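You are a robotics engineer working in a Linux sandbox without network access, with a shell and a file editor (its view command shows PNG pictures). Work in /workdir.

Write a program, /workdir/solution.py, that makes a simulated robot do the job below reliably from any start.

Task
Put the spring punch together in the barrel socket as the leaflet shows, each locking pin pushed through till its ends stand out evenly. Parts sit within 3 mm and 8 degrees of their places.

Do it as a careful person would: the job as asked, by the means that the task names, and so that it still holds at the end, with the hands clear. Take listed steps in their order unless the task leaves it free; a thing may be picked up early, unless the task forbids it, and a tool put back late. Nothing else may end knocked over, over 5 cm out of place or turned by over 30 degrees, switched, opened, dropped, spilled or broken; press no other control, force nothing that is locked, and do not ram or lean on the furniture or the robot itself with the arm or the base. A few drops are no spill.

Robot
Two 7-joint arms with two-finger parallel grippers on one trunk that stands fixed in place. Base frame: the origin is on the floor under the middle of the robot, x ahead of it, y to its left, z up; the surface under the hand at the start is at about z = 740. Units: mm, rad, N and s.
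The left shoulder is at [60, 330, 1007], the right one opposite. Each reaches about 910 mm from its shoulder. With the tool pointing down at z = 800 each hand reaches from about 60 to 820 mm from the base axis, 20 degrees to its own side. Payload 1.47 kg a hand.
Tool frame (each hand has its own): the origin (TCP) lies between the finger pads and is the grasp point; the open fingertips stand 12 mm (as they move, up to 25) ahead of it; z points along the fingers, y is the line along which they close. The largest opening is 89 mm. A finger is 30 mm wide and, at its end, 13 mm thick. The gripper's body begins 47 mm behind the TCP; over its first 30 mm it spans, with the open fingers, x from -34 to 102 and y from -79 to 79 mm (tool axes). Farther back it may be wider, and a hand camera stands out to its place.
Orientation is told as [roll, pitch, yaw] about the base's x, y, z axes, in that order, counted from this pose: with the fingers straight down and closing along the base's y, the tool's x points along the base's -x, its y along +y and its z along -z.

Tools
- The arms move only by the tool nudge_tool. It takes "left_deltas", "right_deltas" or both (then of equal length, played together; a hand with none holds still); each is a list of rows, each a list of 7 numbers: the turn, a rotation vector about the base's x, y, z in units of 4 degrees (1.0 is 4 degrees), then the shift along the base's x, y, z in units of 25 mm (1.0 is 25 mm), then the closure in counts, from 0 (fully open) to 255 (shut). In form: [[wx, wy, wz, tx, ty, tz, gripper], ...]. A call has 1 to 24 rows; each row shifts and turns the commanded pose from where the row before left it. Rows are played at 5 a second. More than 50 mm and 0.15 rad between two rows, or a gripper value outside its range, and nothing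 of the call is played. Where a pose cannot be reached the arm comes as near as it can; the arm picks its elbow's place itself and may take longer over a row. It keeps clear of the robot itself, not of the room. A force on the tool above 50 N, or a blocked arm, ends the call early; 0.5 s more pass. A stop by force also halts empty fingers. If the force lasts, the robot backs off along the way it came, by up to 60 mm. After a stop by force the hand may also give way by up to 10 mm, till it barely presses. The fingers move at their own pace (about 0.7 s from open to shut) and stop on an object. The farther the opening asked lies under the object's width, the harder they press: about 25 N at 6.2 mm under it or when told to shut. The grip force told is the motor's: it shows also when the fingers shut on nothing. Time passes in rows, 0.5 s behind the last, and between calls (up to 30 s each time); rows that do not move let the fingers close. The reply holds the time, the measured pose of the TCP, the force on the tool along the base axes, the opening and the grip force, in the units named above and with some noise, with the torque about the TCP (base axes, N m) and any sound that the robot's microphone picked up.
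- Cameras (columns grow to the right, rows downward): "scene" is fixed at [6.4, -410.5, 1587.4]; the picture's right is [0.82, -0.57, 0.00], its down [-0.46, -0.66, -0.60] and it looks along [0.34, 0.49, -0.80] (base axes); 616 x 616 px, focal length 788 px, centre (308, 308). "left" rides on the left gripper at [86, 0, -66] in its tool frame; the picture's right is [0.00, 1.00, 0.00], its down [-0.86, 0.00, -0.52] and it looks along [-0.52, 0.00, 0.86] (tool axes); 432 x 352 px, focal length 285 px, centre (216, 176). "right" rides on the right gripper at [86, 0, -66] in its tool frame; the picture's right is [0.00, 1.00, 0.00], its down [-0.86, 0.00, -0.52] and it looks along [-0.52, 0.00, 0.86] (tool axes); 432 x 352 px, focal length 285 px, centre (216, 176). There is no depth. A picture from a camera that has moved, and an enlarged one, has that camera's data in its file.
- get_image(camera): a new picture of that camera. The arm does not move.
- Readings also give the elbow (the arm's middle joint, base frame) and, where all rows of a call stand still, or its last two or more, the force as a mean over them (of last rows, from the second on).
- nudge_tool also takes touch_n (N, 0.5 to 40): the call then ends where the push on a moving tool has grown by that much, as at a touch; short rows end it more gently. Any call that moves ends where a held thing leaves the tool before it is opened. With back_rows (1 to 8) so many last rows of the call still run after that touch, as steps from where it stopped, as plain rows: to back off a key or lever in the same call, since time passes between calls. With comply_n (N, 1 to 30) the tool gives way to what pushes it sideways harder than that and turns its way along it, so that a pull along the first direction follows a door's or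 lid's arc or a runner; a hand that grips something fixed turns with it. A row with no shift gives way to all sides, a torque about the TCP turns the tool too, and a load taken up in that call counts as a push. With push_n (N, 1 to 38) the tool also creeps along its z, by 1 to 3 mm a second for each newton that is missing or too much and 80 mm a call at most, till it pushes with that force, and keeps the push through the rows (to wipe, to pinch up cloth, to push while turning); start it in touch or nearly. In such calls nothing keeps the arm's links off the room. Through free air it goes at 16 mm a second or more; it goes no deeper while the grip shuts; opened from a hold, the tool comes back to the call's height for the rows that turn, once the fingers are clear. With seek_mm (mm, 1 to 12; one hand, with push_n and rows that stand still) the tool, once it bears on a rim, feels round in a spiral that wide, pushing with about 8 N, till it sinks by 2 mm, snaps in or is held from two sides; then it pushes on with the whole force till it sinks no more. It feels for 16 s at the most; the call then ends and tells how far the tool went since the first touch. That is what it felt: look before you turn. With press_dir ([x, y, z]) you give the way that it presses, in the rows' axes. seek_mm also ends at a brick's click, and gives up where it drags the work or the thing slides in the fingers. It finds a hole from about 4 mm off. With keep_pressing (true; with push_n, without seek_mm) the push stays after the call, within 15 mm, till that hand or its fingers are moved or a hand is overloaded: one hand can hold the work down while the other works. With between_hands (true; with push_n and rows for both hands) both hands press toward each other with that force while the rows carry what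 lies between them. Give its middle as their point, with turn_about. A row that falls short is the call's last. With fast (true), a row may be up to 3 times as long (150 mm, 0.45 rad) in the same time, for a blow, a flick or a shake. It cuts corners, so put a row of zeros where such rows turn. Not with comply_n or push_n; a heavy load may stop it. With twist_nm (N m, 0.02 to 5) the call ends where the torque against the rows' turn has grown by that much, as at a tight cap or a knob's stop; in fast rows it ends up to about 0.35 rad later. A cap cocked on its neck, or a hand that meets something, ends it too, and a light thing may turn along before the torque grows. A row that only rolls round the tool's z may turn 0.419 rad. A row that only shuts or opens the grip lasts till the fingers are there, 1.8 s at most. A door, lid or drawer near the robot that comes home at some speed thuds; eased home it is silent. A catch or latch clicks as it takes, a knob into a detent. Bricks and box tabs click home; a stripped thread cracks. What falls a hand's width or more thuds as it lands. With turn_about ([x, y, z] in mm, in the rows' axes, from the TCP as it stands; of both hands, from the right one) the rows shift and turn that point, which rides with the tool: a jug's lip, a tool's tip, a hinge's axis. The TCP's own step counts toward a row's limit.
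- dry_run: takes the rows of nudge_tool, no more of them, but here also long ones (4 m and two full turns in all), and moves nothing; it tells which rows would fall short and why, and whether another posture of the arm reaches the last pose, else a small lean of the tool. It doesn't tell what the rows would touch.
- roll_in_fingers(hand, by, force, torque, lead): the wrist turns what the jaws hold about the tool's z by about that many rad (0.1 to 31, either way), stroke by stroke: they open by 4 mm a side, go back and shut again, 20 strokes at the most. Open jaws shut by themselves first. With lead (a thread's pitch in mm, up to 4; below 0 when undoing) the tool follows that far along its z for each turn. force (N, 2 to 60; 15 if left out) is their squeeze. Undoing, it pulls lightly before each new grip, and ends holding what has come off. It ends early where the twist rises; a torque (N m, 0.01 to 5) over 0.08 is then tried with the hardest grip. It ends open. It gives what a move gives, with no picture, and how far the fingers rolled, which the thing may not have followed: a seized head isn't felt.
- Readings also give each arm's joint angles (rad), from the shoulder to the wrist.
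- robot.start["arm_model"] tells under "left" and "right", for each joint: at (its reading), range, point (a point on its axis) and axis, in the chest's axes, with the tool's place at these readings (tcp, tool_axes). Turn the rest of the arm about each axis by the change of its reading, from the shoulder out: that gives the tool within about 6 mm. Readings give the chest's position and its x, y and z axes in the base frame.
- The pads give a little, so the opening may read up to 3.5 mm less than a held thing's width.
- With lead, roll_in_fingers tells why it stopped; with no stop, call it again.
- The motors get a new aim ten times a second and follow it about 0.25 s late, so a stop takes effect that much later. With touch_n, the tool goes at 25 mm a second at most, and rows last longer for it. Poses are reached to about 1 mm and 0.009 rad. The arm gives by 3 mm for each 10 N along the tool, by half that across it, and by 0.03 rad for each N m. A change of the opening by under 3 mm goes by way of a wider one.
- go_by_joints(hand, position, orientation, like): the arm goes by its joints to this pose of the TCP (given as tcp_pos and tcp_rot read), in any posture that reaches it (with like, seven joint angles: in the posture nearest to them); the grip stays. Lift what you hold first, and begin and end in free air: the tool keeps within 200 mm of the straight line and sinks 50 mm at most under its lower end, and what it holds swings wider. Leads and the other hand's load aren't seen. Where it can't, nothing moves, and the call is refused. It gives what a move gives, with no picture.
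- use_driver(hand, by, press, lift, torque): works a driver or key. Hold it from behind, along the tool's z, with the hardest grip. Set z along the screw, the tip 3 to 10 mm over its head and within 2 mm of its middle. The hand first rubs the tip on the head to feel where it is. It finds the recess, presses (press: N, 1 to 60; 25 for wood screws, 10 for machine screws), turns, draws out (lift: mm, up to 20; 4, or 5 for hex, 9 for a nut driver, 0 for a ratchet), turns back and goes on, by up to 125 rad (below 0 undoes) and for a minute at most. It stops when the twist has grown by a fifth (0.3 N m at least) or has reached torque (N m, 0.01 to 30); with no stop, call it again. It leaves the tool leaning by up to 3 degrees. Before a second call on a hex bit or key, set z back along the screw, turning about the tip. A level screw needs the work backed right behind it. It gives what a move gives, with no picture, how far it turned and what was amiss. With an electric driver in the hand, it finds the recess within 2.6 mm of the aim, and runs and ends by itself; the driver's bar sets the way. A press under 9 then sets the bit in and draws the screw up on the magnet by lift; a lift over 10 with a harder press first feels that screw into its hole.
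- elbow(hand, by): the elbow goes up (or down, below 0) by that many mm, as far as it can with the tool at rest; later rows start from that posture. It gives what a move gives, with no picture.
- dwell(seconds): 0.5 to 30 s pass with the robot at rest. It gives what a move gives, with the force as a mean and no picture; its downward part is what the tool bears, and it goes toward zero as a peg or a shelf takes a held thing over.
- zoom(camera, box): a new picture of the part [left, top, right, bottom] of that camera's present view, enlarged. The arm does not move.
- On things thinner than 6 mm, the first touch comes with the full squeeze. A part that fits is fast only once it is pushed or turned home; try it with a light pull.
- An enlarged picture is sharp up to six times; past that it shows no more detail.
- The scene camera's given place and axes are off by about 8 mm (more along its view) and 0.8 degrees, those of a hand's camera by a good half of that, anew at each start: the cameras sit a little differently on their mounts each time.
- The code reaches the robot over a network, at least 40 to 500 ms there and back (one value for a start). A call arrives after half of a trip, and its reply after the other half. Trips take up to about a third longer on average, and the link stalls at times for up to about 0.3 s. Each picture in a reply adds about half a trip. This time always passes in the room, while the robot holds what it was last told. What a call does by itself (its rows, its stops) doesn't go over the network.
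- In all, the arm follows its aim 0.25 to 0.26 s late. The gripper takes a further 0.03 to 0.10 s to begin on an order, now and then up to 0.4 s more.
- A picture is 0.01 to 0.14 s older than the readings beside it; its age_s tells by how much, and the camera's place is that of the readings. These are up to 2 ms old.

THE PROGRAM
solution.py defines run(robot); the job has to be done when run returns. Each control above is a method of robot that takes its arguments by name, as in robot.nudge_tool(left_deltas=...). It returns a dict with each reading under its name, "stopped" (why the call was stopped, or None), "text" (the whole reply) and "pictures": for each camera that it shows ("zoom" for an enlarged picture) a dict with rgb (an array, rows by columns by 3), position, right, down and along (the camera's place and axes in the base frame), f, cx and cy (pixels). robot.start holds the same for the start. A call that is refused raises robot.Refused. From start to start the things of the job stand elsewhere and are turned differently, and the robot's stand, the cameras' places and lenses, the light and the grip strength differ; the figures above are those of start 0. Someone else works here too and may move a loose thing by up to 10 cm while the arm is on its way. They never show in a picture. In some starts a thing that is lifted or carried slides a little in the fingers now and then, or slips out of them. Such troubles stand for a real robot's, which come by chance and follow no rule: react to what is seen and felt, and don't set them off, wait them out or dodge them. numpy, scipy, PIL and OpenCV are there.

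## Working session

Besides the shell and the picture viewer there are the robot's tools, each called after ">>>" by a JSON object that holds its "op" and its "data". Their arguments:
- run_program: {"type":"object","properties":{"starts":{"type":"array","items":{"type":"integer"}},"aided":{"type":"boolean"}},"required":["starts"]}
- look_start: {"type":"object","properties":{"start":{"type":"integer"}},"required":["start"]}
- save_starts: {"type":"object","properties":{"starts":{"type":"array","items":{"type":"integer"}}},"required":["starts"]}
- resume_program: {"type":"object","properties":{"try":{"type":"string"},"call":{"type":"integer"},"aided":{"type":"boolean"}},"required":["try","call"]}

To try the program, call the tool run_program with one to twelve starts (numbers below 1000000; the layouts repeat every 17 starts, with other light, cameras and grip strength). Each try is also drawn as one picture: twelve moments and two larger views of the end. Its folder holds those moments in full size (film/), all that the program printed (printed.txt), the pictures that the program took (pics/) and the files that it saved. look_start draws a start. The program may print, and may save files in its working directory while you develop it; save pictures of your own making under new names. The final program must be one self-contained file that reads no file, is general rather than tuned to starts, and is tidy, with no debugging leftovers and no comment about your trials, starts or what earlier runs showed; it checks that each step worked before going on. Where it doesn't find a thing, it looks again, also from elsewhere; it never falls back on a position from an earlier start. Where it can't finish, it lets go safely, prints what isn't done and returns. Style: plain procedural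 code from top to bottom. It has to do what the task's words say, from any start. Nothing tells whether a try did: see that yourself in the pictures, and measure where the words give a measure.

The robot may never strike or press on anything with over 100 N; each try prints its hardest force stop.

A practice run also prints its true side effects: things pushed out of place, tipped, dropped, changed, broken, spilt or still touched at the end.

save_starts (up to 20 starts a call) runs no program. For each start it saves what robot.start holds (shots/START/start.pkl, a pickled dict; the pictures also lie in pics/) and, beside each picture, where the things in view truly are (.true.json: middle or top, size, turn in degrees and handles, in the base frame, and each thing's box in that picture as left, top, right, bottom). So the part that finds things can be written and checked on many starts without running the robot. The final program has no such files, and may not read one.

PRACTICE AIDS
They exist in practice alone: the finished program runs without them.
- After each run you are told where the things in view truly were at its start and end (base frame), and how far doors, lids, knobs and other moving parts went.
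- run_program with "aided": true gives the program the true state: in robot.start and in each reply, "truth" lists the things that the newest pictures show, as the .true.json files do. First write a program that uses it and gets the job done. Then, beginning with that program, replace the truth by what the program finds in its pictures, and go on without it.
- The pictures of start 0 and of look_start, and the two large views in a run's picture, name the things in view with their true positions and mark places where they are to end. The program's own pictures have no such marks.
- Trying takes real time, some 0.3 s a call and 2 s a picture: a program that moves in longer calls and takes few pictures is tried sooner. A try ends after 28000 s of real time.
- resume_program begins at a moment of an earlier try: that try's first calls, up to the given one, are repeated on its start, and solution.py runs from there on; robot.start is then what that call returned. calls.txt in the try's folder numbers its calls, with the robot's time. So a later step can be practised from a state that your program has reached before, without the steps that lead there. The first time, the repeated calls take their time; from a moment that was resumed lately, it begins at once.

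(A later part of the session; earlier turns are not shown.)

```bash
cd /workdir; cat build.sh; wc -l src/*; cat src/a_head.py src/b_motion.py
```

```text
cd /workdir; ./mk.sh solution.py a_head b_motion c_cam d_fit d_stock e_act f_fit g_run $1
     17 src/NOTES.md
    131 src/a_head.py
    393 src/b_motion.py
     78 src/c_cam.py
     52 src/c_cam_old.py
    260 src/d_fit.py
    300 src/d_stock.py
    313 src/e_act.py
    454 src/e_act_old.py
    255 src/f_fit.py
     85 src/g_run.py
      0 src/old
     14 src/t_kin.py
     24 src/x_exp.py
    156 src/z_dev.py
    213 src/z_truth.py
    213 src/z_truth_old.py
   2958 total
"""Assemble the spring punch in the barrel socket, in the order of the leaflet.

Units are mm, rad and N; places are in the base frame unless a name says otherwise.
"""
from types import SimpleNamespace as Record

import cv2
import numpy as np
from scipy import ndimage

HANDS = ("left", "right")
SIDE = {"left": 1, "right": -1}
OTHER = {"left": "right", "right": "left"}
X, Y, Z = np.eye(3)
DOWN = np.diag([-1.0, 1.0, -1.0])
SHUT = 255
WIDE_OPEN = 89
FREE_AIR = 1085.0

# The hand camera as it is meant to sit: its place and its right, down and along, in tool axes.
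CAMERA_PLACE = np.array([86.0, 0.0, -66.0])
CAMERA_AXES = np.array([[0, 1, 0], [-0.8558, 0, -0.5173], [-0.5173, 0, 0.8558]])
CAMERA_LEAN = np.arctan2(0.5173, 0.8558)

# The leaflet's steps: each part, and the height of its middle over the bench once it is fitted.
STEPS = (("barrel", 52.5), ("return spring", 38), ("plunger", 88), ("pin", 82),
         ("outer spring", 114), ("collar", 137), ("pin", 145.5))
SEATED = dict(STEPS)

# Radius and length of each part; a part's axis points to the end that is on top once it is fitted.
SIZE = {"barrel": (12.5, 85), "return spring": (5, 48), "plunger": (9, 140), "pin": (3, 40),
        "outer spring": (12, 38), "collar": (13, 8)}
CHAMFER = {"barrel": 0.8, "return spring": 1.0, "plunger": 1.7, "pin": 0.6, "outer spring": 1.5, "collar": 0.5}
SHADE = {"barrel": "steel", "return spring": "coil", "plunger": "steel", "pin": "steel", "outer spring": "coil",
         "collar": "brass"}
DRILLED = ("barrel", "plunger")
HOLE_DEPTH = {"barrel": 13.0, "plunger": 12.5}
GROOVE_DEPTH = 30
BARREL_INSIDE = 9.4
POINT_LENGTH = 44

# Length, width and height of the socket's plate and block, the pin rest, the stand and the leaning leaflet.
PLATE, BLOCK, REST, LEAFLET = (116, 60, 8), (50, 46, 22), (84, 64, 8), (420, 134, 265)
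STAND, STAND_STEP, STAND_BLOCK = (176, 64, 16), (120, 64, 16), (56, 64, 50)
GROUNDS = (0, PLATE[2], STAND[2], PLATE[2] + BLOCK[2], STAND_BLOCK[2])
IN_STAND = {"plunger": 6, "return spring": 4}

# All that is known of the robot and of what is on the bench.
cell = Record()


class Setback(Exception):
    """A step did not go as planned and may be tried again."""


class NoWay(Setback):
    """A hand cannot get to a pose."""


# ---------------------------------------------------------------- geometry

def unit(vector):
    return vector / (np.linalg.norm(vector, axis=-1, keepdims=True) + 1e-12)


def turn(vector):
    """Rotation matrix of a rotation vector."""
    return cv2.Rodrigues(np.asarray(vector, float))[0]


def turn_vector(rotation):
    return cv2.Rodrigues(rotation)[0].ravel()


def swing(start, goal):
    """Rotation vector of the shortest turn from one direction to another."""
    normal = np.cross(start, goal)
    return unit(normal) * np.arctan2(np.linalg.norm(normal), start @ goal)


def heading(angle):
    return np.array([np.cos(angle), np.sin(angle), 0.0])


def azimuth(direction):
    return np.arctan2(direction[1], direction[0])


def wrap(angle, period=2 * np.pi):
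    return (angle + period / 2) % period - period / 2


def axes_along(axis):
    """A rotation whose third column is the given direction."""
    across = unit(np.cross(Z if abs(axis[2]) < 0.9 else X, axis))
    return np.column_stack([across, np.cross(axis, across), axis])


def tool_axes(yaw, pitch=0.0, roll=0.0):
    """The tool pointing down, pitched about its closing line, rolled about its x and then yawed."""
    return turn(yaw * Z) @ turn(roll * X) @ turn(pitch * Y) @ DOWN


def yaw_and_tilt(axes):
    tilt = swing(-Z, axes[:, 2])
    flat = turn(-tilt) @ axes @ DOWN
    return np.arctan2(flat[1, 0], flat[0, 0]), tilt


def new_part(kind, middle, axis=Z, bore=None):
    """A part with its pose; bore is the direction of its cross hole, where that is known."""
    return Record(kind=kind, middle=middle, axis=axis, bore=bore, examined=False)


def moved(part, rotation, shift):
    return new_part(part.kind, rotation @ part.middle + shift, rotation @ part.axis,
                    None if part.bore is None else rotation @ part.bore)


def top_of(part):
    return part.middle + part.axis * SIZE[part.kind][1] / 2


def stands(part):
    return abs(part.axis[2]) > 0.7


def is_tall(part):
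    return part.kind in DRILLED and stands(part)


# ---------------------------------------------------------------- the arms

def arm_chain(hand, joints):
    """Points on the joints, their axes, the TCP and the tool's axes at these joint angles."""
    model = cell.model[hand]
    rotation, shift = np.eye(3), cell.chest
    points, axes = [], []
    for point, axis, angle in zip(model["point"], model["axis"], joints - model["at"]):
        points.append(rotation @ point + shift)
        axes.append(rotation @ axis)
        rotation = rotation @ turn(axis * angle)
        shift = points[-1] - rotation @ point
    return np.array(points), np.array(axes), rotation @ model["tcp"] + shift, rotation @ model["tool_axes"].T


def shoulder(hand):
    return cell.chest + cell.model[hand]["point"][0]


def joints_now(hand):
    return np.array(cell.reading[hand + "_joint angles"])


def pose_now(hand):
    """The TCP and tool axes, from the joint readings: these are finer than the pose readings."""
    return arm_chain(hand, joints_now(hand))[2:]


def solve_arm(hand, place, axes, joints):
    """Joint angles near the given ones that reach the pose, or None."""
    for _ in range(40):
        points, joint_axes, tcp, tool = arm_chain(hand, joints)
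        error = np.concatenate([(place - tcp) / 300, turn_vector(axes @ tool.T)])
        size = np.linalg.norm(error)
        if size < 0.002:
            return joints
        jacobian = np.hstack([np.cross(joint_axes, tcp - points) / 300, joint_axes]).T
        joints = joints + jacobian.T @ np.linalg.solve(jacobian @ jacobian.T + 0.002 * np.eye(6),
                                                       error * min(1, 0.4 / size))
    return None


def within_limits(hand, joints, margin):
    """Whether the joints keep this margin from their stops, and the wrist from being stretched straight."""
    low, high = cell.model[hand]["range"].T
    return joints is not None and all((joints > low + margin) & (joints < high - margin)) and joints[5] > 3 * margin


def posture_for(hand, place, axes):
    """An elbow-up posture that reaches the pose with room to spare, or None."""
    bearing = -SIDE[hand] * azimuth(place - 250 * axes[:, 2] - shoulder(hand))
    yaw, tilt = yaw_and_tilt(axes)
    joints = np.array([bearing, -0.3, 0, 2.1, 0, 1.3, SIDE[hand] * yaw + bearing - np.pi])
    joints = solve_arm(hand, place, axes, joints)
    if joints is None:
        return None
    joints[6] = wrap(joints[6])
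    return joints if within_limits(hand, joints, 0.08) and joints[3] > 0.8 else None


# ---------------------------------------------------------------- clearance

def box(middle, axes, size):
    return Record(middle=np.asarray(middle, float), axes=axes, half=np.array(size) / 2, round=False)


def rod(start, end, radius):
    length = np.linalg.norm(end - start)
    return Record(middle=(start + end) / 2, axes=axes_along(unit(end - start)),
                  half=np.array([radius, radius, length / 2]), round=True)


def distance_to(solid, points):
    local = np.abs((points - solid.middle) @ solid.axes)
    if solid.round:
        beyond = np.column_stack([np.hypot(local[:, 0], local[:, 1]), local[:, 2]]) - solid.half[1:]
    else:
        beyond = local - solid.half
    return np.linalg.norm(np.maximum(beyond, 0), axis=1) + np.minimum(beyond.max(axis=1), 0)


def box_skin(x, y, z, spacing):
    """Points on the faces of a box given by its three ranges."""
    lines = [np.linspace(*span, int(np.ceil(abs(span[1] - span[0]) / spacing)) + 1) for span in (x, y, z)]
    grid = np.stack(np.meshgrid(*lines, indexing="ij"), axis=-1)
    outside = np.ones(grid.shape[:3], bool)
    outside[1:-1, 1:-1, 1:-1] = False
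    return grid[outside]


HAND_BODY = np.vstack([box_skin(*spans, 10) for spans in [
    ((-28, 28), (-50, 50), (-65, -39)), ((-34, 34), (-53, 53), (-110, -65)),
    ((-40, 40), (-53, 53), (-200, -110)), ((-8, 8), (-86, 86), (-86, -41)),
    ((70, 105), (-14, 14), (-100, -62)), ((35, 80), (-5, 5), (-128, -92)),
    ((-58, -32), (-18, 18), (-120, -79))]])


def fingertip_reach(opening):
    """How far the fingertips stand ahead of the TCP: the fingers swing on links 55 mm long."""
    return np.sqrt(55 ** 2 - (opening / 2 - 9) ** 2) - 30


def finger_points(opening):
    tip, inner = fingertip_reach(opening), opening / 2
    finger = np.vstack([box_skin((-16, 16), (inner, inner + 6.5), (tip - 9, tip), 4),
                        box_skin((-16, 16), (inner, inner + 13.5), (tip - 40, tip - 9), 6),
                        box_skin((-15, 15), (inner + 2, inner + 29), (-40, tip - 42), 9)])
    return np.vstack([finger, finger * [1, -1, 1]])


FINGER_SWEEP = np.vstack([finger_points(opening) for opening in (0, 30, 60, WIDE_OPEN)])


def part_solids(part):
    radius, length = SIZE[part.kind]
    foot, top = part.middle - part.axis * length / 2, part.middle + part.axis * length / 2
    if part.kind != "plunger":
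        return [rod(foot, top, radius)]
    shoulder = foot + part.axis * POINT_LENGTH
    return [rod(shoulder, top, radius), rod(foot, shoulder, 3)]


def part_points(part):
    ring = np.array([heading(angle) for angle in np.arange(8) * np.pi / 4])
    return np.vstack([solid.middle + (ring * solid.half[0] + level * Z) @ solid.axes.T
                      for solid in part_solids(part)
                      for level in np.linspace(-1, 1, int(solid.half[2] / 5) + 2) * solid.half[2]])


def arm_spine(hand, joints):
    """Points along the forearm and the wrist; these links are 55 mm thick around them."""
    points, axes, tcp, tool = arm_chain(hand, joints)
    forearm = np.linspace(points[3], points[4], 9)
    return np.vstack([forearm, np.linspace(points[4], tcp - 215 * tool[:, 2], 3)])


def arm_solids(hand):
    points, _, tcp, tool = arm_chain(hand, joints_now(hand))
    return [rod(points[3], points[4], 65), rod(points[4], tcp - 215 * tool[:, 2], 65),
            box(tcp + tool @ [23, 0, -150], tool, (164, 172, 222)), box(tcp - 7 * tool[:, 2], tool, (34, 130, 66))]


def obstacles(without=()):
    """All solids on the bench, other than the given parts."""
    solids = [solid for group in cell.fixtures.values() for solid in group]
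    return solids + [solid for part in cell.loose + cell.fitted if not any(part is skip for skip in without)
                     for solid in part_solids(part)]


def gap(points, solids):
    """The least distance from these points to the solids; far ones count as 60 mm."""
    low, high = points.min(axis=0) - 60, points.max(axis=0) + 60
    least = 60.0
    for solid in solids:
        extent = np.abs(solid.axes) @ solid.half
        if np.all(solid.middle + extent > low) and np.all(solid.middle - extent < high):
            least = min(least, distance_to(solid, points).min())
    return least


def clearance(hand, place, axes, joints, tool_points, solids):
    """The least distance of the arm, the hand and the given points in tool axes from solids and bench."""
    points = place + np.vstack([HAND_BODY, tool_points]) @ axes.T
    spine = arm_spine(hand, joints)
    links = min(min(distance_to(solid, spine).min() for solid in solids), spine[:, 2].min() - cell.bench) - 65
    other_arm = np.linalg.norm((spine - shoulder(OTHER[hand]))[:, :2], axis=1).min() - 215
    return min(gap(points, solids), points[:, 2].min() - cell.bench, links, other_arm)


def carried_points(hand):
    """The fingers as they stand and what they hold, in tool axes."""
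    fingers = finger_points(min(grip_width(hand), WIDE_OPEN))
    return fingers if cell.held[hand] is None else np.vstack([fingers, part_points(cell.held[hand])])


# ---------------------------------------------------------------- moving

def poses_between(start, goal, spin, pace):
    """Poses from start to goal, at most pace mm apart, that yaw by spin on the way."""
    yaw, tilt = yaw_and_tilt(start[1])
    lean = yaw_and_tilt(goal[1])[1] - tilt
    count = max(np.linalg.norm(goal[0] - start[0]) / pace, np.hypot(spin, np.linalg.norm(lean)) / 0.13)
    count = max(1, int(np.ceil(count)))
    return [(start[0] + share * (goal[0] - start[0]), turn(tilt + share * lean) @ tool_axes(yaw + share * spin))
            for share in np.arange(1, count + 1) / count]


def shortest_spin(start_axes, goal_axes):
    return wrap(yaw_and_tilt(goal_axes)[0] - yaw_and_tilt(start_axes)[0])


def grip_width(hand):
    return cell.reading[hand + "_grip_width"]


def has_grip(hand, kind):
    """Whether the fingers stand as far apart as a part of this kind is thick."""
    return -3.5 < grip_width(hand) - 2 * SIZE[kind][0] < 2.5


def rest(seconds=0.5):
    """Let the arms come to rest, and read them anew."""
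    cell.reading = cell.robot.dwell(seconds=seconds)


def play(hand, poses, **options):
    """Lead the commanded pose through these poses. True if a touch that was asked for ended it."""
    rows, (place, axes) = [], cell.aim[hand]
    for next_place, next_axes in poses:
        rows.append([*(turn_vector(next_axes @ axes.T) / np.radians(4)), *((next_place - place) / 25),
                     cell.closure[hand]])
        place, axes = next_place, next_axes
    for first in range(0, len(rows), 24):
        chunk = np.array(rows[first:first + 24]).tolist()
        cell.reading = cell.robot.nudge_tool(**{hand + "_deltas": chunk}, **options)
        reason = cell.reading["stopped"]
        if cell.held[hand] is not None and not has_grip(hand, cell.held[hand].kind):
            reason = "the %s slipped out of the fingers" % cell.held[hand].kind
        if reason:
            cell.aim[hand] = pose_now(hand)
            if "as much as was asked" in reason:
                return True
            raise Setback(reason)
    cell.aim[hand] = (place, axes)
    return False


def slide(hand, place, axes=None, pace=30.0, **options):
    """Go straight to a pose. True if a touch ended the move."""
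    axes = cell.aim[hand][1] if axes is None else axes
    spin = shortest_spin(cell.aim[hand][1], axes)
    return play(hand, poses_between(cell.aim[hand], (place, axes), spin, pace), **options)


def settle(hand, place, axes, tolerance=0.8, tries=5):
    """Go to a nearby pose and take out what the joints' play leaves of the error."""
    for _ in range(tries):
        rest()
        tcp, tool = pose_now(hand)
        if np.linalg.norm(place - tcp) < tolerance and np.linalg.norm(turn_vector(axes @ tool.T)) < 0.01:
            return
        cell.aim[hand] = (tcp, tool)
        slide(hand, place, axes, pace=15.0)


def creep(hand, place, axes, way, stride, pace, force=3.0):
    """Go the last stretch to a pose in strides, each making good the error of the last. True at a touch.

    A touch counts only at a slow pace; after one at a faster pace the stride is tried on slowly."""
    count = int(np.ceil(np.linalg.norm(way) / stride))
    for left in range(count - 1, -1, -1):
        cell.aim[hand] = pose_now(hand)
        if all(slide(hand, place - way * left / count, axes, speed, touch_n=force)
               for speed in [pace] + [1.5] * (pace > 1.5)):
            return True
    return False


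def set_opening(hand, opening):
    """Open the fingers so wide, or with 0 shut them."""
    closure = SHUT if opening == 0 else float(np.clip((88.9 - opening) / 0.35, 0, SHUT))
    if closure != cell.closure[hand]:
        cell.closure[hand] = closure
        play(hand, [cell.aim[hand]] * 2)


def make_fist(hand):
    """Shut the empty fingers, to push with them."""
    set_opening(hand, 0)
    if grip_width(hand) > 2:
        raise Setback("the fingers have shut on something")


def route_is_clear(hand, poses, margin):
    """Whether the arm can follow these poses and keep the margin, or as much of it as the two ends allow."""
    postures = [joints_now(hand)]
    for place, axes in poses:
        postures.append(solve_arm(hand, place, axes, postures[-1]))
        if not within_limits(hand, postures[-1], 0.02):
            return False
    points, solids = carried_points(hand), obstacles() + arm_solids(OTHER[hand])
    ends = cell.aim[hand], poses[-1]
    rooms = [clearance(hand, *end, joints, points, solids) for end, joints in zip(ends, (postures[0], postures[-1]))]

    def needed(place):
        return min(margin, *(room - 1 + np.linalg.norm((place - end[0])[:2]) / 10 for room, end in zip(rooms, ends)))
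    return rooms[1] > 1 and all(clearance(hand, place, axes, joints, points, solids) >= needed(place)
                                for (place, axes), joints in zip(poses, postures[1:]))


def find_route(hand, place, axes, margin):
    """The lowest clear way to a pose: straight, or up, across and down, if need be by a detour."""
    start, goal = cell.aim[hand], (place, axes)
    pace = 45.0 if cell.held[hand] is None else 30.0
    spin = shortest_spin(start[1], axes)
    wanted = posture_for(hand, place, axes)
    if wanted is not None:
        spin += 2 * np.pi * np.round((SIDE[hand] * (wanted[6] - joints_now(hand)[6]) - spin) / (2 * np.pi))
    poses = poses_between(start, goal, spin, pace)
    if route_is_clear(hand, poses, margin + 4):
        return poses
    outward = unit(((start[0] + place) / 2 - shoulder(hand)) * [1, 1, 0])
    halfway = poses[(len(poses) - 1) // 2][1]
    first_spin = spin * ((len(poses) + 1) // 2) / len(poses)
    for detour in (0, 90, -70):
        for lift in (0, 25, 50, 80, 120, 170, 230):
            level = max(start[0][2], place[2]) + lift
            up, over = np.array([*start[0][:2], level]), np.array([*place[:2], level])
            corners = [start, (up, start[1]), ((up + over) / 2 + detour * outward, halfway), (over, axes), goal]
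            poses = []
            for leg, leg_spin in enumerate((0, first_spin, spin - first_spin, 0)):
                if leg in (1, 2) or np.linalg.norm(corners[leg + 1][0] - corners[leg][0]) > 1:
                    poses += poses[-1:] * (leg != 2) + poses_between(*corners[leg:leg + 2], leg_spin, pace)
            if route_is_clear(hand, poses, margin):
                return poses
    return None


def hop(hand, place, yaw):
    """Swing the hand, high over everything, to an upright pose in the elbow-up posture."""
    posture = posture_for(hand, place, tool_axes(yaw))
    if posture is not None:
        cell.reading = cell.robot.go_by_joints(hand=hand, position=place.tolist(), orientation=[0, 0, wrap(yaw)],
                                               like=posture.tolist())
        cell.aim[hand] = pose_now(hand)


def high_over(hand, place):
    """A point at the height of free air, toward this place but at an easy distance from the shoulder."""
    outward = (np.maximum(place, [260, -np.inf, 0]) - shoulder(hand)) * [1, 1, 0]
    return shoulder(hand) * [1, 1, 0] + unit(outward) * np.clip(np.linalg.norm(outward), 340, 520) + FREE_AIR * Z


def rise(hand):
    """Take the empty hand up into free air; straight up, if no way is known to be clear."""
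    place, axes = cell.aim[hand]
    poses = find_route(hand, high_over(hand, place - 250 * axes[:, 2]), tool_axes(yaw_and_tilt(axes)[0]), 4)
    if poses is None:
        slide(hand, np.array([*place[:2], FREE_AIR]), touch_n=15)
    else:
        play(hand, poses)


def travel(hand, place, axes, margin=8.0, afresh=False):
    """Take the hand to a pose by a clear way; afresh, or if there is none, an empty one starts from free air."""
    cell.retreat[hand] = None
    poses = None if afresh or is_parked(hand) else find_route(hand, place, axes, margin)
    if poses is None and cell.held[hand] is None:
        if is_parked(hand):
            park(OTHER[hand])
        else:
            rise(hand)
        hop(hand, high_over(hand, place - 250 * axes[:, 2]), yaw_and_tilt(axes)[0])
        poses = find_route(hand, place, axes, margin)
    if poses is None:
        raise NoWay("no clear way for the %s hand" % hand)
    play(hand, poses)
    if np.linalg.norm(pose_now(hand)[0] - place) > 12:
        cell.aim[hand] = pose_now(hand)
        raise NoWay("the %s hand fell short" % hand)


def room_at(hand, place, axes, solids):
    """The clearance of arm and hand, without the fingers, at a pose; below 0 where it is out of reach."""
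    joints = posture_for(hand, place, axes) if (place - 250 * axes[:, 2])[0] > 70 else None
    return -1.0 if joints is None else clearance(hand, place, axes, joints, np.zeros((0, 3)), solids)


def strain(hand, place, axes):
    """How awkward a pose is for this hand; after repeated setbacks, each attempt favours another hand and yaw."""
    wrist, yaw = place - 250 * axes[:, 2] - shoulder(hand), yaw_and_tilt(axes)[0]
    winding = wrap(SIDE[hand] * yaw - np.arctan2(SIDE[hand] * wrist[1], wrist[0]) - np.pi)
    change = (np.cos(yaw + 2.4 * cell.attempt) + SIDE[hand] * (-1) ** cell.attempt) * (cell.attempt > 1)
    return (((np.hypot(wrist[0], wrist[1]) - 400) / 200) ** 2 + max(0, abs(winding) - 2.3) * 3
            + 0.3 * abs(wrap(yaw - yaw_and_tilt(cell.aim[hand][1])[0])) + 0.5 * change)


def parking_place(hand):
    return np.array([340.0, SIDE[hand] * 560.0, FREE_AIR])


def is_parked(hand):
    return np.linalg.norm(pose_now(hand)[0] - parking_place(hand)) < 15


def park(hand):
    """Take the empty hand up and out of the way, to its own side."""
    cell.retreat[hand] = None
    if not is_parked(hand):
        rise(hand)
        hop(hand, parking_place(hand), SIDE[hand] * 1.6)

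wc: src/old: Is a directory
```

```bash
cd /workdir; cat src/c_cam.py src/d_fit.py
```

```text
# ---------------------------------------------------------------- pictures

def camera_pose(view, mount):
    """Place and axes (rows) of a hand camera whose mount is off by this shift and rotation vector."""
    return view.tcp + view.tool @ (CAMERA_PLACE + mount[:3]), CAMERA_AXES @ (view.tool @ turn(mount[3:])).T


def project(view, points):
    local = (points - view.place) @ view.axes.T
    return local[..., :2] / local[..., 2:] * view.focal + view.centre


def take_view(hand, target, width):
    """A picture from a hand camera, enlarged to show about width mm around the target if that is given."""
    rest()
    view = Record(hand=hand, focal=cell.focal[hand], centre=np.array([216.0, 176.0]), opening=grip_width(hand))
    view.tcp, view.tool = pose_now(hand)
    view.place, view.axes = camera_pose(view, cell.mount[hand])
    share = 16 if width is None else width * view.focal / ((target - view.place) @ view.axes[2]) / 27
    if share > 15:
        picture = cell.robot.get_image(camera=hand)["pictures"][hand]
    else:
        size = np.array([27, 22]) * max(3, int(np.ceil(share)))
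        corner = np.clip(project(view, target) - size / 2, 0, [432, 352] - size).astype(int)
        picture = cell.robot.zoom(camera=hand, box=[*corner.tolist(), *(corner + size).tolist()])["pictures"]["zoom"]
    view.rgb, view.focal = picture["rgb"], picture["f"]
    view.centre = np.array([picture["cx"], picture["cy"]])
    return develop(view)


def viewpoint(target, axes, distance):
    """The TCP at which the camera has the target in the middle of its picture."""
    return target - axes @ (CAMERA_AXES[2] * distance + CAMERA_PLACE)


def inland(places):
    """How far inside the edge of the bench these places lie."""
    return ndimage.map_coordinates(cell.inland, (places[:, :2] - cell.corner).T, order=0)


def floor_behind(target, axes):
    """Whether the camera would show the target against the floor, where grey things are hard to see."""
    ray = axes @ CAMERA_AXES[2]
    return inland(target[None] + ray * (cell.bench - target[2]) / ray[2])[0] < 10


def look(hand, target, width, attitudes, distance):
    """A picture of the target with the tool in the handiest of these attitudes, or None."""
    solids = obstacles()
    blinds = [solid for solid in obstacles(cell.fitted) if width and distance_to(solid, target[None])[0] > 5]
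    options = [(extra / 20 + 1.5 * bool(width and floor_behind(target, axes)), viewpoint(target, axes, distance + extra),
                axes) for extra in (0, 35, 80, 140) for axes in attitudes]
    for _, place, axes in sorted(options, key=lambda option: option[0] + strain(hand, *option[1:])):
        room = min(room_at(hand, place, axes, solids), gap(place + FINGER_SWEEP @ axes.T, solids))
        if room > 12 and gap(np.linspace(place + axes @ CAMERA_PLACE, target, 30)[:-4], blinds) > 0:
            try:
                travel(hand, place, axes)
            except NoWay:
                continue
            set_opening(hand, WIDE_OPEN)
            return take_view(hand, target, width)
    return None


def look_round(target, width, stations, distance):
    """Pictures of the target from these stations, each a list of attitudes, by whichever hand gets there."""
    views = []
    for attitudes in stations:
        for hand in sorted(HANDS, key=lambda hand: 300 * is_parked(hand) + np.linalg.norm(target - shoulder(hand))):
            view = look(hand, target, width, attitudes, distance)
            if view is not None:
                views.append(view)
                break
    if not views:
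        raise Setback("neither camera gets a view")
    return views


# ---------------------------------------------------------------- what the pixels are made of

def ramp(values, low, high):
    return np.clip((values - low) / (high - low), 0, 1)


def develop(view):
    """Give a picture its tones: how much lighter, bluer and greener than the bench's wood each pixel is."""
    red, green, blue = np.moveaxis(np.log(view.rgb.astype(np.float32) + 10), 2, 0)
    tones = np.dstack([(red + green + blue) / 3, blue - red, green - (red + blue) / 2])
    lit = cv2.blur(tones, (5, 5))[::4, ::4].reshape(-1, 3)
    lit = lit[lit[:, 0] >= np.percentile(lit[:, 0], 30)]
    wood = np.median(lit[lit[:, 1] <= np.percentile(lit[:, 1], 25)], axis=0)
    for _ in range(3):
        wood = np.median(lit[np.abs(lit[:, 1] - wood[1]) < 0.08], axis=0)
    view.tones, view.hidden = tones - wood, np.zeros(red.shape, np.float32)
    for finger in np.split(finger_points(view.opening), 2):
        hide(view, view.tcp + finger @ view.tool.T)
    return view


def likeness(tones, shade):
    """How much these tones look like steel, brass and so on."""
    light, blue, green = tones[..., 0], tones[..., 1], ramp(tones[..., 2], -0.03, 0.05)
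    grey = ramp(blue, 0.03, 0.38)
    return {"grey": lambda: grey, "wood": lambda: 1 - grey, "green": lambda: grey * green, "ungreen": lambda: 1 - green,
            "steel": lambda: grey * (1 - green) * ramp(light, -0.7, 0.05),
            "black": lambda: grey * (1 - green) * ramp(light, 0.2, -0.3),
            "coil": lambda: np.maximum(ramp(blue, -0.08, 0.25), ramp(light, -0.5, -1.1)) * (1 - green),
            "paper": lambda: grey * (1 + ramp(light, 0.2, 0.6)) / 2 - 0.5,
            "brass": lambda: ramp(blue, -0.15, -0.45), "pine": lambda: ramp(blue, 0.0, -0.12),
            "dim": lambda: -light, "light": lambda: light, "blue": lambda: 2 * blue}[shade]()


def hide(view, points):
    """Leave out of account what lies behind the hull of these points."""
    points = points[(points - view.place) @ view.axes[2] > 15]
    if len(points) > 2:
        cv2.fillConvexPoly(view.hidden, cv2.convexHull(project(view, points).astype(np.int32)), 1.0)


def sample(picture, pixels, outside=0.0):
    pixels = (pixels - 0.5).astype(np.float32)
    return cv2.remap(picture, pixels[..., 0], pixels[..., 1], cv2.INTER_LINEAR,
                     borderMode=cv2.BORDER_CONSTANT, borderValue=outside)


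# ---------------------------------------------------------------- outlines
# An outline is a list of edges: the shade inside, points, and there the ways out of the shape and along it.

def arc_edge(shade, centre, axis, toward, radius, span=np.pi):
    """An arc round the axis that reaches by span to both sides of the way toward."""
    angles = np.linspace(-span, span, int(span * 8) + 1)[:-1, None] + 1 / 8
    across = unit(np.cross(axis, toward))
    out = np.cos(angles) * np.cross(across, axis) + np.sin(angles) * across
    return shade, centre + radius * out, out, np.cross(axis, out)


def line_edge(shade, start, end, out, count=12):
    points = start + (end - start) * ((np.arange(count)[:, None] + 1) / (count + 1))
    return shade, points, np.tile(out, (count, 1)), np.tile(unit(end - start), (count, 1))


def box_outline(shade, foot, axis, size, eye):
    """The silhouette of a level box with this middle of its foot: each side shows its lower or upper edge."""
    edges = []
    for out, depth, width in ((axis, *size[:2]), (np.cross(Z, axis), size[1], size[0])):
        for way in (out, -out):
            middle = foot + way * depth / 2
            middle = middle + size[2] * Z * ((eye - middle) @ way < 0)
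            edges.append(line_edge(shade, middle - np.cross(Z, way) * width / 2, middle + np.cross(Z, way) * width / 2, way))
    return edges


def socket_outline(foot, axis, eye):
    return (box_outline("grey", foot, axis, PLATE, eye)
            + box_outline("ungreen", foot + PLATE[2] * Z, axis, BLOCK, eye))


def rest_outline(foot, axis, eye):
    return box_outline("black", foot, axis, REST, eye)


def stand_outline(foot, axis, eye):
    step = box_outline("pine", foot - 28 * axis, axis, STAND_STEP, eye)
    block = box_outline("pine", foot + 60 * axis, axis, STAND_BLOCK, eye)
    return step[1:] + block[:1] + block[2:] + [arc_edge("dim", foot - 58 * axis + STAND[2] * Z, Z, X, 13)]


def leaflet_outline(foot, axis, eye):
    corners = foot - axis * LEAFLET[0] / 2, foot + axis * LEAFLET[0] / 2
    up = LEAFLET[1] * np.cross(Z, axis) + LEAFLET[2] * Z
    return [line_edge("paper", *corners, -up), line_edge("paper", corners[0], corners[0] + up / 2, -axis),
            line_edge("paper", corners[1], corners[1] + up / 2, axis)]


def rod_outline(shade, start, end, radius, eye, polished):
    """The flanks and the two ends of a rod; a polished one that lies shows grey only where it mirrors the room."""
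    axis = unit(end - start)
    facing = unit(np.cross(np.cross(axis, eye - start), axis))
    span = 0.95 if polished else np.pi / 2
    across = np.cross(axis, unit(facing + polished * Z))
    lit = np.cross(across, axis)
    edges = [line_edge(shade, start + radius * way, end + radius * way, side * across)
             for side in (1, -1) for way in [np.cos(span) * lit + side * np.sin(span) * across]]
    for tip, out in ((start, -axis), (end, axis)):
        shown = (eye - tip) @ out > 0
        shade, points, _, along = arc_edge(shade, tip, axis, -lit if shown else lit, radius, min(span, 1.2))
        edges.append((shade, points, np.tile(out, (len(points), 1)), along))
    return edges


def mouth_edge(shade, part, bore, radius, toward, span):
    """An arc of the rim where a part's cross hole, running this way, meets a face of this radius."""
    shade, rim, out, along = arc_edge(shade, top_of(part) - HOLE_DEPTH[part.kind] * part.axis, bore, toward, 3.5, span)
    sideways = (rim - part.middle) @ np.cross(part.axis, bore)
    return shade, rim + np.sqrt(radius ** 2 - sideways[:, None] ** 2) * bore, out, along


def hole_outlines(part, angle, eye):
    """A cross hole at this bearing: its near mouth and, inside a barrel, where the bench shows through the far wall."""
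    radius, ray = SIZE[part.kind][0], top_of(part) - eye
    bore = heading(angle) * np.sign(heading(angle) @ ray)
    near = [mouth_edge("blue", part, -bore, radius, part.axis, np.pi)]
    far = [mouth_edge("wood", part, bore, BARREL_INSIDE, -ray, 0.9), mouth_edge("wood", part, bore, radius, ray, 0.9)]
    return [near, far] if part.kind == "barrel" else [near]


def groove_outline(barrel, eye):
    """The two sides of the fine groove that runs round the barrel near its drilled end."""
    shade, points, _, along = arc_edge("light", top_of(barrel) - GROOVE_DEPTH * barrel.axis, barrel.axis,
                                       eye - barrel.middle, SIZE["barrel"][0], 0.8)
    return [(shade, points, np.tile(side * barrel.axis, (len(points), 1)), along) for side in (1, -1)]


def part_outline(part, eye, upright=None):
    """What shows of a part; the flanks of a polished one that stands mirror the wood, and don't."""
    (radius, length), shade, top = SIZE[part.kind], SHADE[part.kind], top_of(part)
    upright = stands(part) if upright is None else upright
    if part.kind in DRILLED and upright:
        return [arc_edge(shade, top - CHAMFER[part.kind] * part.axis, part.axis, X, radius)]
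    if part.kind == "plunger":
        neck = top - (length - POINT_LENGTH) * part.axis
        return (rod_outline(shade, top, neck, radius, eye, True)[:3]
                + rod_outline(shade, neck, neck - (POINT_LENGTH - 8) * part.axis, 3, eye, True)[:2])
    sunk = 14.5 * (part.kind == "return spring" and upright)
    return rod_outline(shade, top - CHAMFER[part.kind] * part.axis,
                       top - (length - sunk - CHAMFER[part.kind]) * part.axis, radius, eye, shade == "steel")


# ---------------------------------------------------------------- fitting outlines to pictures

OFFSETS = np.linspace(-1.5, 1.5, 49)


def trace(outline, view):
    """The outline in the picture: its pixels, the ways out there, and the pixels that a mm takes."""
    points, out, along = (np.vstack([edge[column] for edge in outline]) for column in (1, 2, 3))
    pixels = project(view, points)
    normals = unit(project(view, points + 0.1 * along) - pixels)[:, ::-1] * [1, -1]
    normals *= np.sign(np.sum((project(view, points + 0.1 * out) - pixels) * normals, axis=1, keepdims=True))
    return pixels, normals, view.focal / np.maximum((points - view.place) @ view.axes[2], 10)


def edge_strengths(outline, view, reach):
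    """How much the shade falls at each of the OFFSETS times reach across the outline, and what is in sight."""
    pixels, normals, scale = trace(outline, view)
    places = pixels[:, None] + normals[:, None] * (scale[:, None] * OFFSETS * reach)[..., None]
    cuts = np.cumsum([len(edge[1]) for edge in outline])[:-1]
    tones = np.split(sample(view.tones, places), cuts)
    shades = np.vstack([likeness(piece, edge[0]) for edge, piece in zip(outline, tones)])
    if outline[0][0] == "coil":
        shades = np.minimum(np.maximum.accumulate(shades, 1), np.maximum.accumulate(shades[:, ::-1], 1)[:, ::-1])
    blur = max(2.0, 12.8 / (scale.mean() * reach))
    falls = -ndimage.gaussian_filter1d(shades, blur, axis=1, order=1, mode="nearest") * blur * 2.5
    clear = ndimage.minimum_filter1d(sample(view.hidden, places, 1.0) < 0.01, 2 * int(blur) + 3, axis=1)
    return np.maximum(falls, 0) * clear, clear, pixels, normals / scale[:, None]


def support(outline_for, views, slack=1.5):
    """How well the two best pictures bear out the weaker half of an outline, from 0 to about 1."""
    scores = []
    for view in views:
        falls, clear = edge_strengths(outline_for(view), view, 3 * slack)[:2]
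        strengths = np.sort(np.where(clear[:, 24], falls[:, 19:30].max(axis=1), 0.08))
        scores.append(strengths[:len(strengths) // 2].mean() * (clear[:, 24].mean() > 0.25))
    return np.sqrt(max(scores) * sorted(scores)[-2:][0])


def fit(model, views, guess, spread, reaches):
    """The values, within about their spread of the guess, at which the model's outline lies on the edges.

    model(values, view) gives the outline; reaches tell how far from it, in mm, each round looks."""
    spread = np.asarray(spread, float)
    moves = np.diag(spread)[spread > 0]
    known = np.zeros(len(moves))
    for reach in reaches:
        values = guess + known @ moves
        edges, slopes = [], []
        for view in views:
            falls, _, pixels, across = edge_strengths(model(values, view), view, reach)
            edges.append(falls)
            slopes.append(np.column_stack([np.sum((project(view, np.vstack([edge[1] for edge in model(
                values + 1e-3 * move, view)])) - pixels) * across, axis=1) * 1e3 / reach for move in moves]))
        edges, slopes = np.vstack(edges), np.vstack(slopes)
        step = np.zeros(len(moves))
        if reach > 2.5:
            trials = np.random.default_rng(0).normal(size=(1500, len(moves)))
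            trials *= np.minimum(1, 0.6 / (np.abs(slopes).max(axis=0) + 1e-9)) * np.linspace(0, 1, 1500)[:, None]
            index = np.clip(np.round(trials @ slopes.T * 16 + 24), 0, 48).astype(int)
            votes = edges[np.arange(len(edges)), index].sum(axis=1)
            step = trials[np.argmax(votes * (1 - 0.01 * np.sum((known + trials) ** 2, axis=1)))]
        for window in (0.3, 0.2, 0.2, 0.15):
            near = edges ** 2 * np.exp(-0.5 * ((OFFSETS - (slopes @ step)[:, None]) / window) ** 2)
            strength = near.sum(axis=1) + 1e-9
            weight = np.sqrt(np.minimum(strength, 2)) * 3
            step = np.linalg.solve(slopes.T @ (slopes * weight[:, None]) + np.eye(len(moves)),
                                   slopes.T @ (weight * (near @ OFFSETS) / strength) - known)
        known = known + step
    return guess + known @ moves


def refit(part, views, shift, twist, reaches):
    """The part, shifted and turned by about so much along and round the base's axes to suit the pictures."""
    def posed(values):
        rotation = turn(values[3:])
        return moved(part, rotation, part.middle + values[:3] - rotation @ part.middle)
    return posed(fit(lambda values, view: part_outline(posed(values), view.place, stands(part)), views,
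                     np.zeros(6), [*shift, *twist], reaches))


def mean_strength(outline, view, slack):
    return edge_strengths(outline, view, 3 * slack)[0][:, 19:30].max(axis=1).mean()


def seen(part, views, slack=1.5):
    """How well the pictures show the part in this pose."""
    return support(lambda view: part_outline(part, view.place), views, slack)


def find_bore(part, views):
    """The direction of an upright part's cross hole, or None where the pictures do not show it."""
    tops = [refit(part, [view], (1.5, 1.5, 0), (0, 0, 0), (4, 2, 1.2)) for view in views]
    angles = np.radians(np.arange(0, 180, 3))
    facing = np.array([[abs(unit((view.place - part.middle) * [1, 1, 0]) @ heading(angle)) for angle in angles]
                       for view in views])
    strengths = [[max(support(lambda view: outline, [view], 0.8) for outline in hole_outlines(top, angle, view.place))
                  for angle in angles] for top, view in zip(tops, views)]
    weights = np.maximum(facing - 0.55, 0)
    scores = (weights * strengths).sum(axis=0) / (weights.sum(axis=0) + 0.02)
    if scores.max() < max(0.1, 2 * np.roll(scores, -scores.argmax())[7:-6].max()):
        return None
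    best = facing[:, scores.argmax()].argmax()

    def model(values, view):
        shifted = moved(tops[best], np.eye(3), [*values[:2], 0])
        return sum(hole_outlines(shifted, values[2], view.place), part_outline(shifted, view.place))
    return heading(fit(model, [views[best]], np.array([0, 0, angles[scores.argmax()]]), (1, 1, 0.1), (2, 1.2))[2])
```

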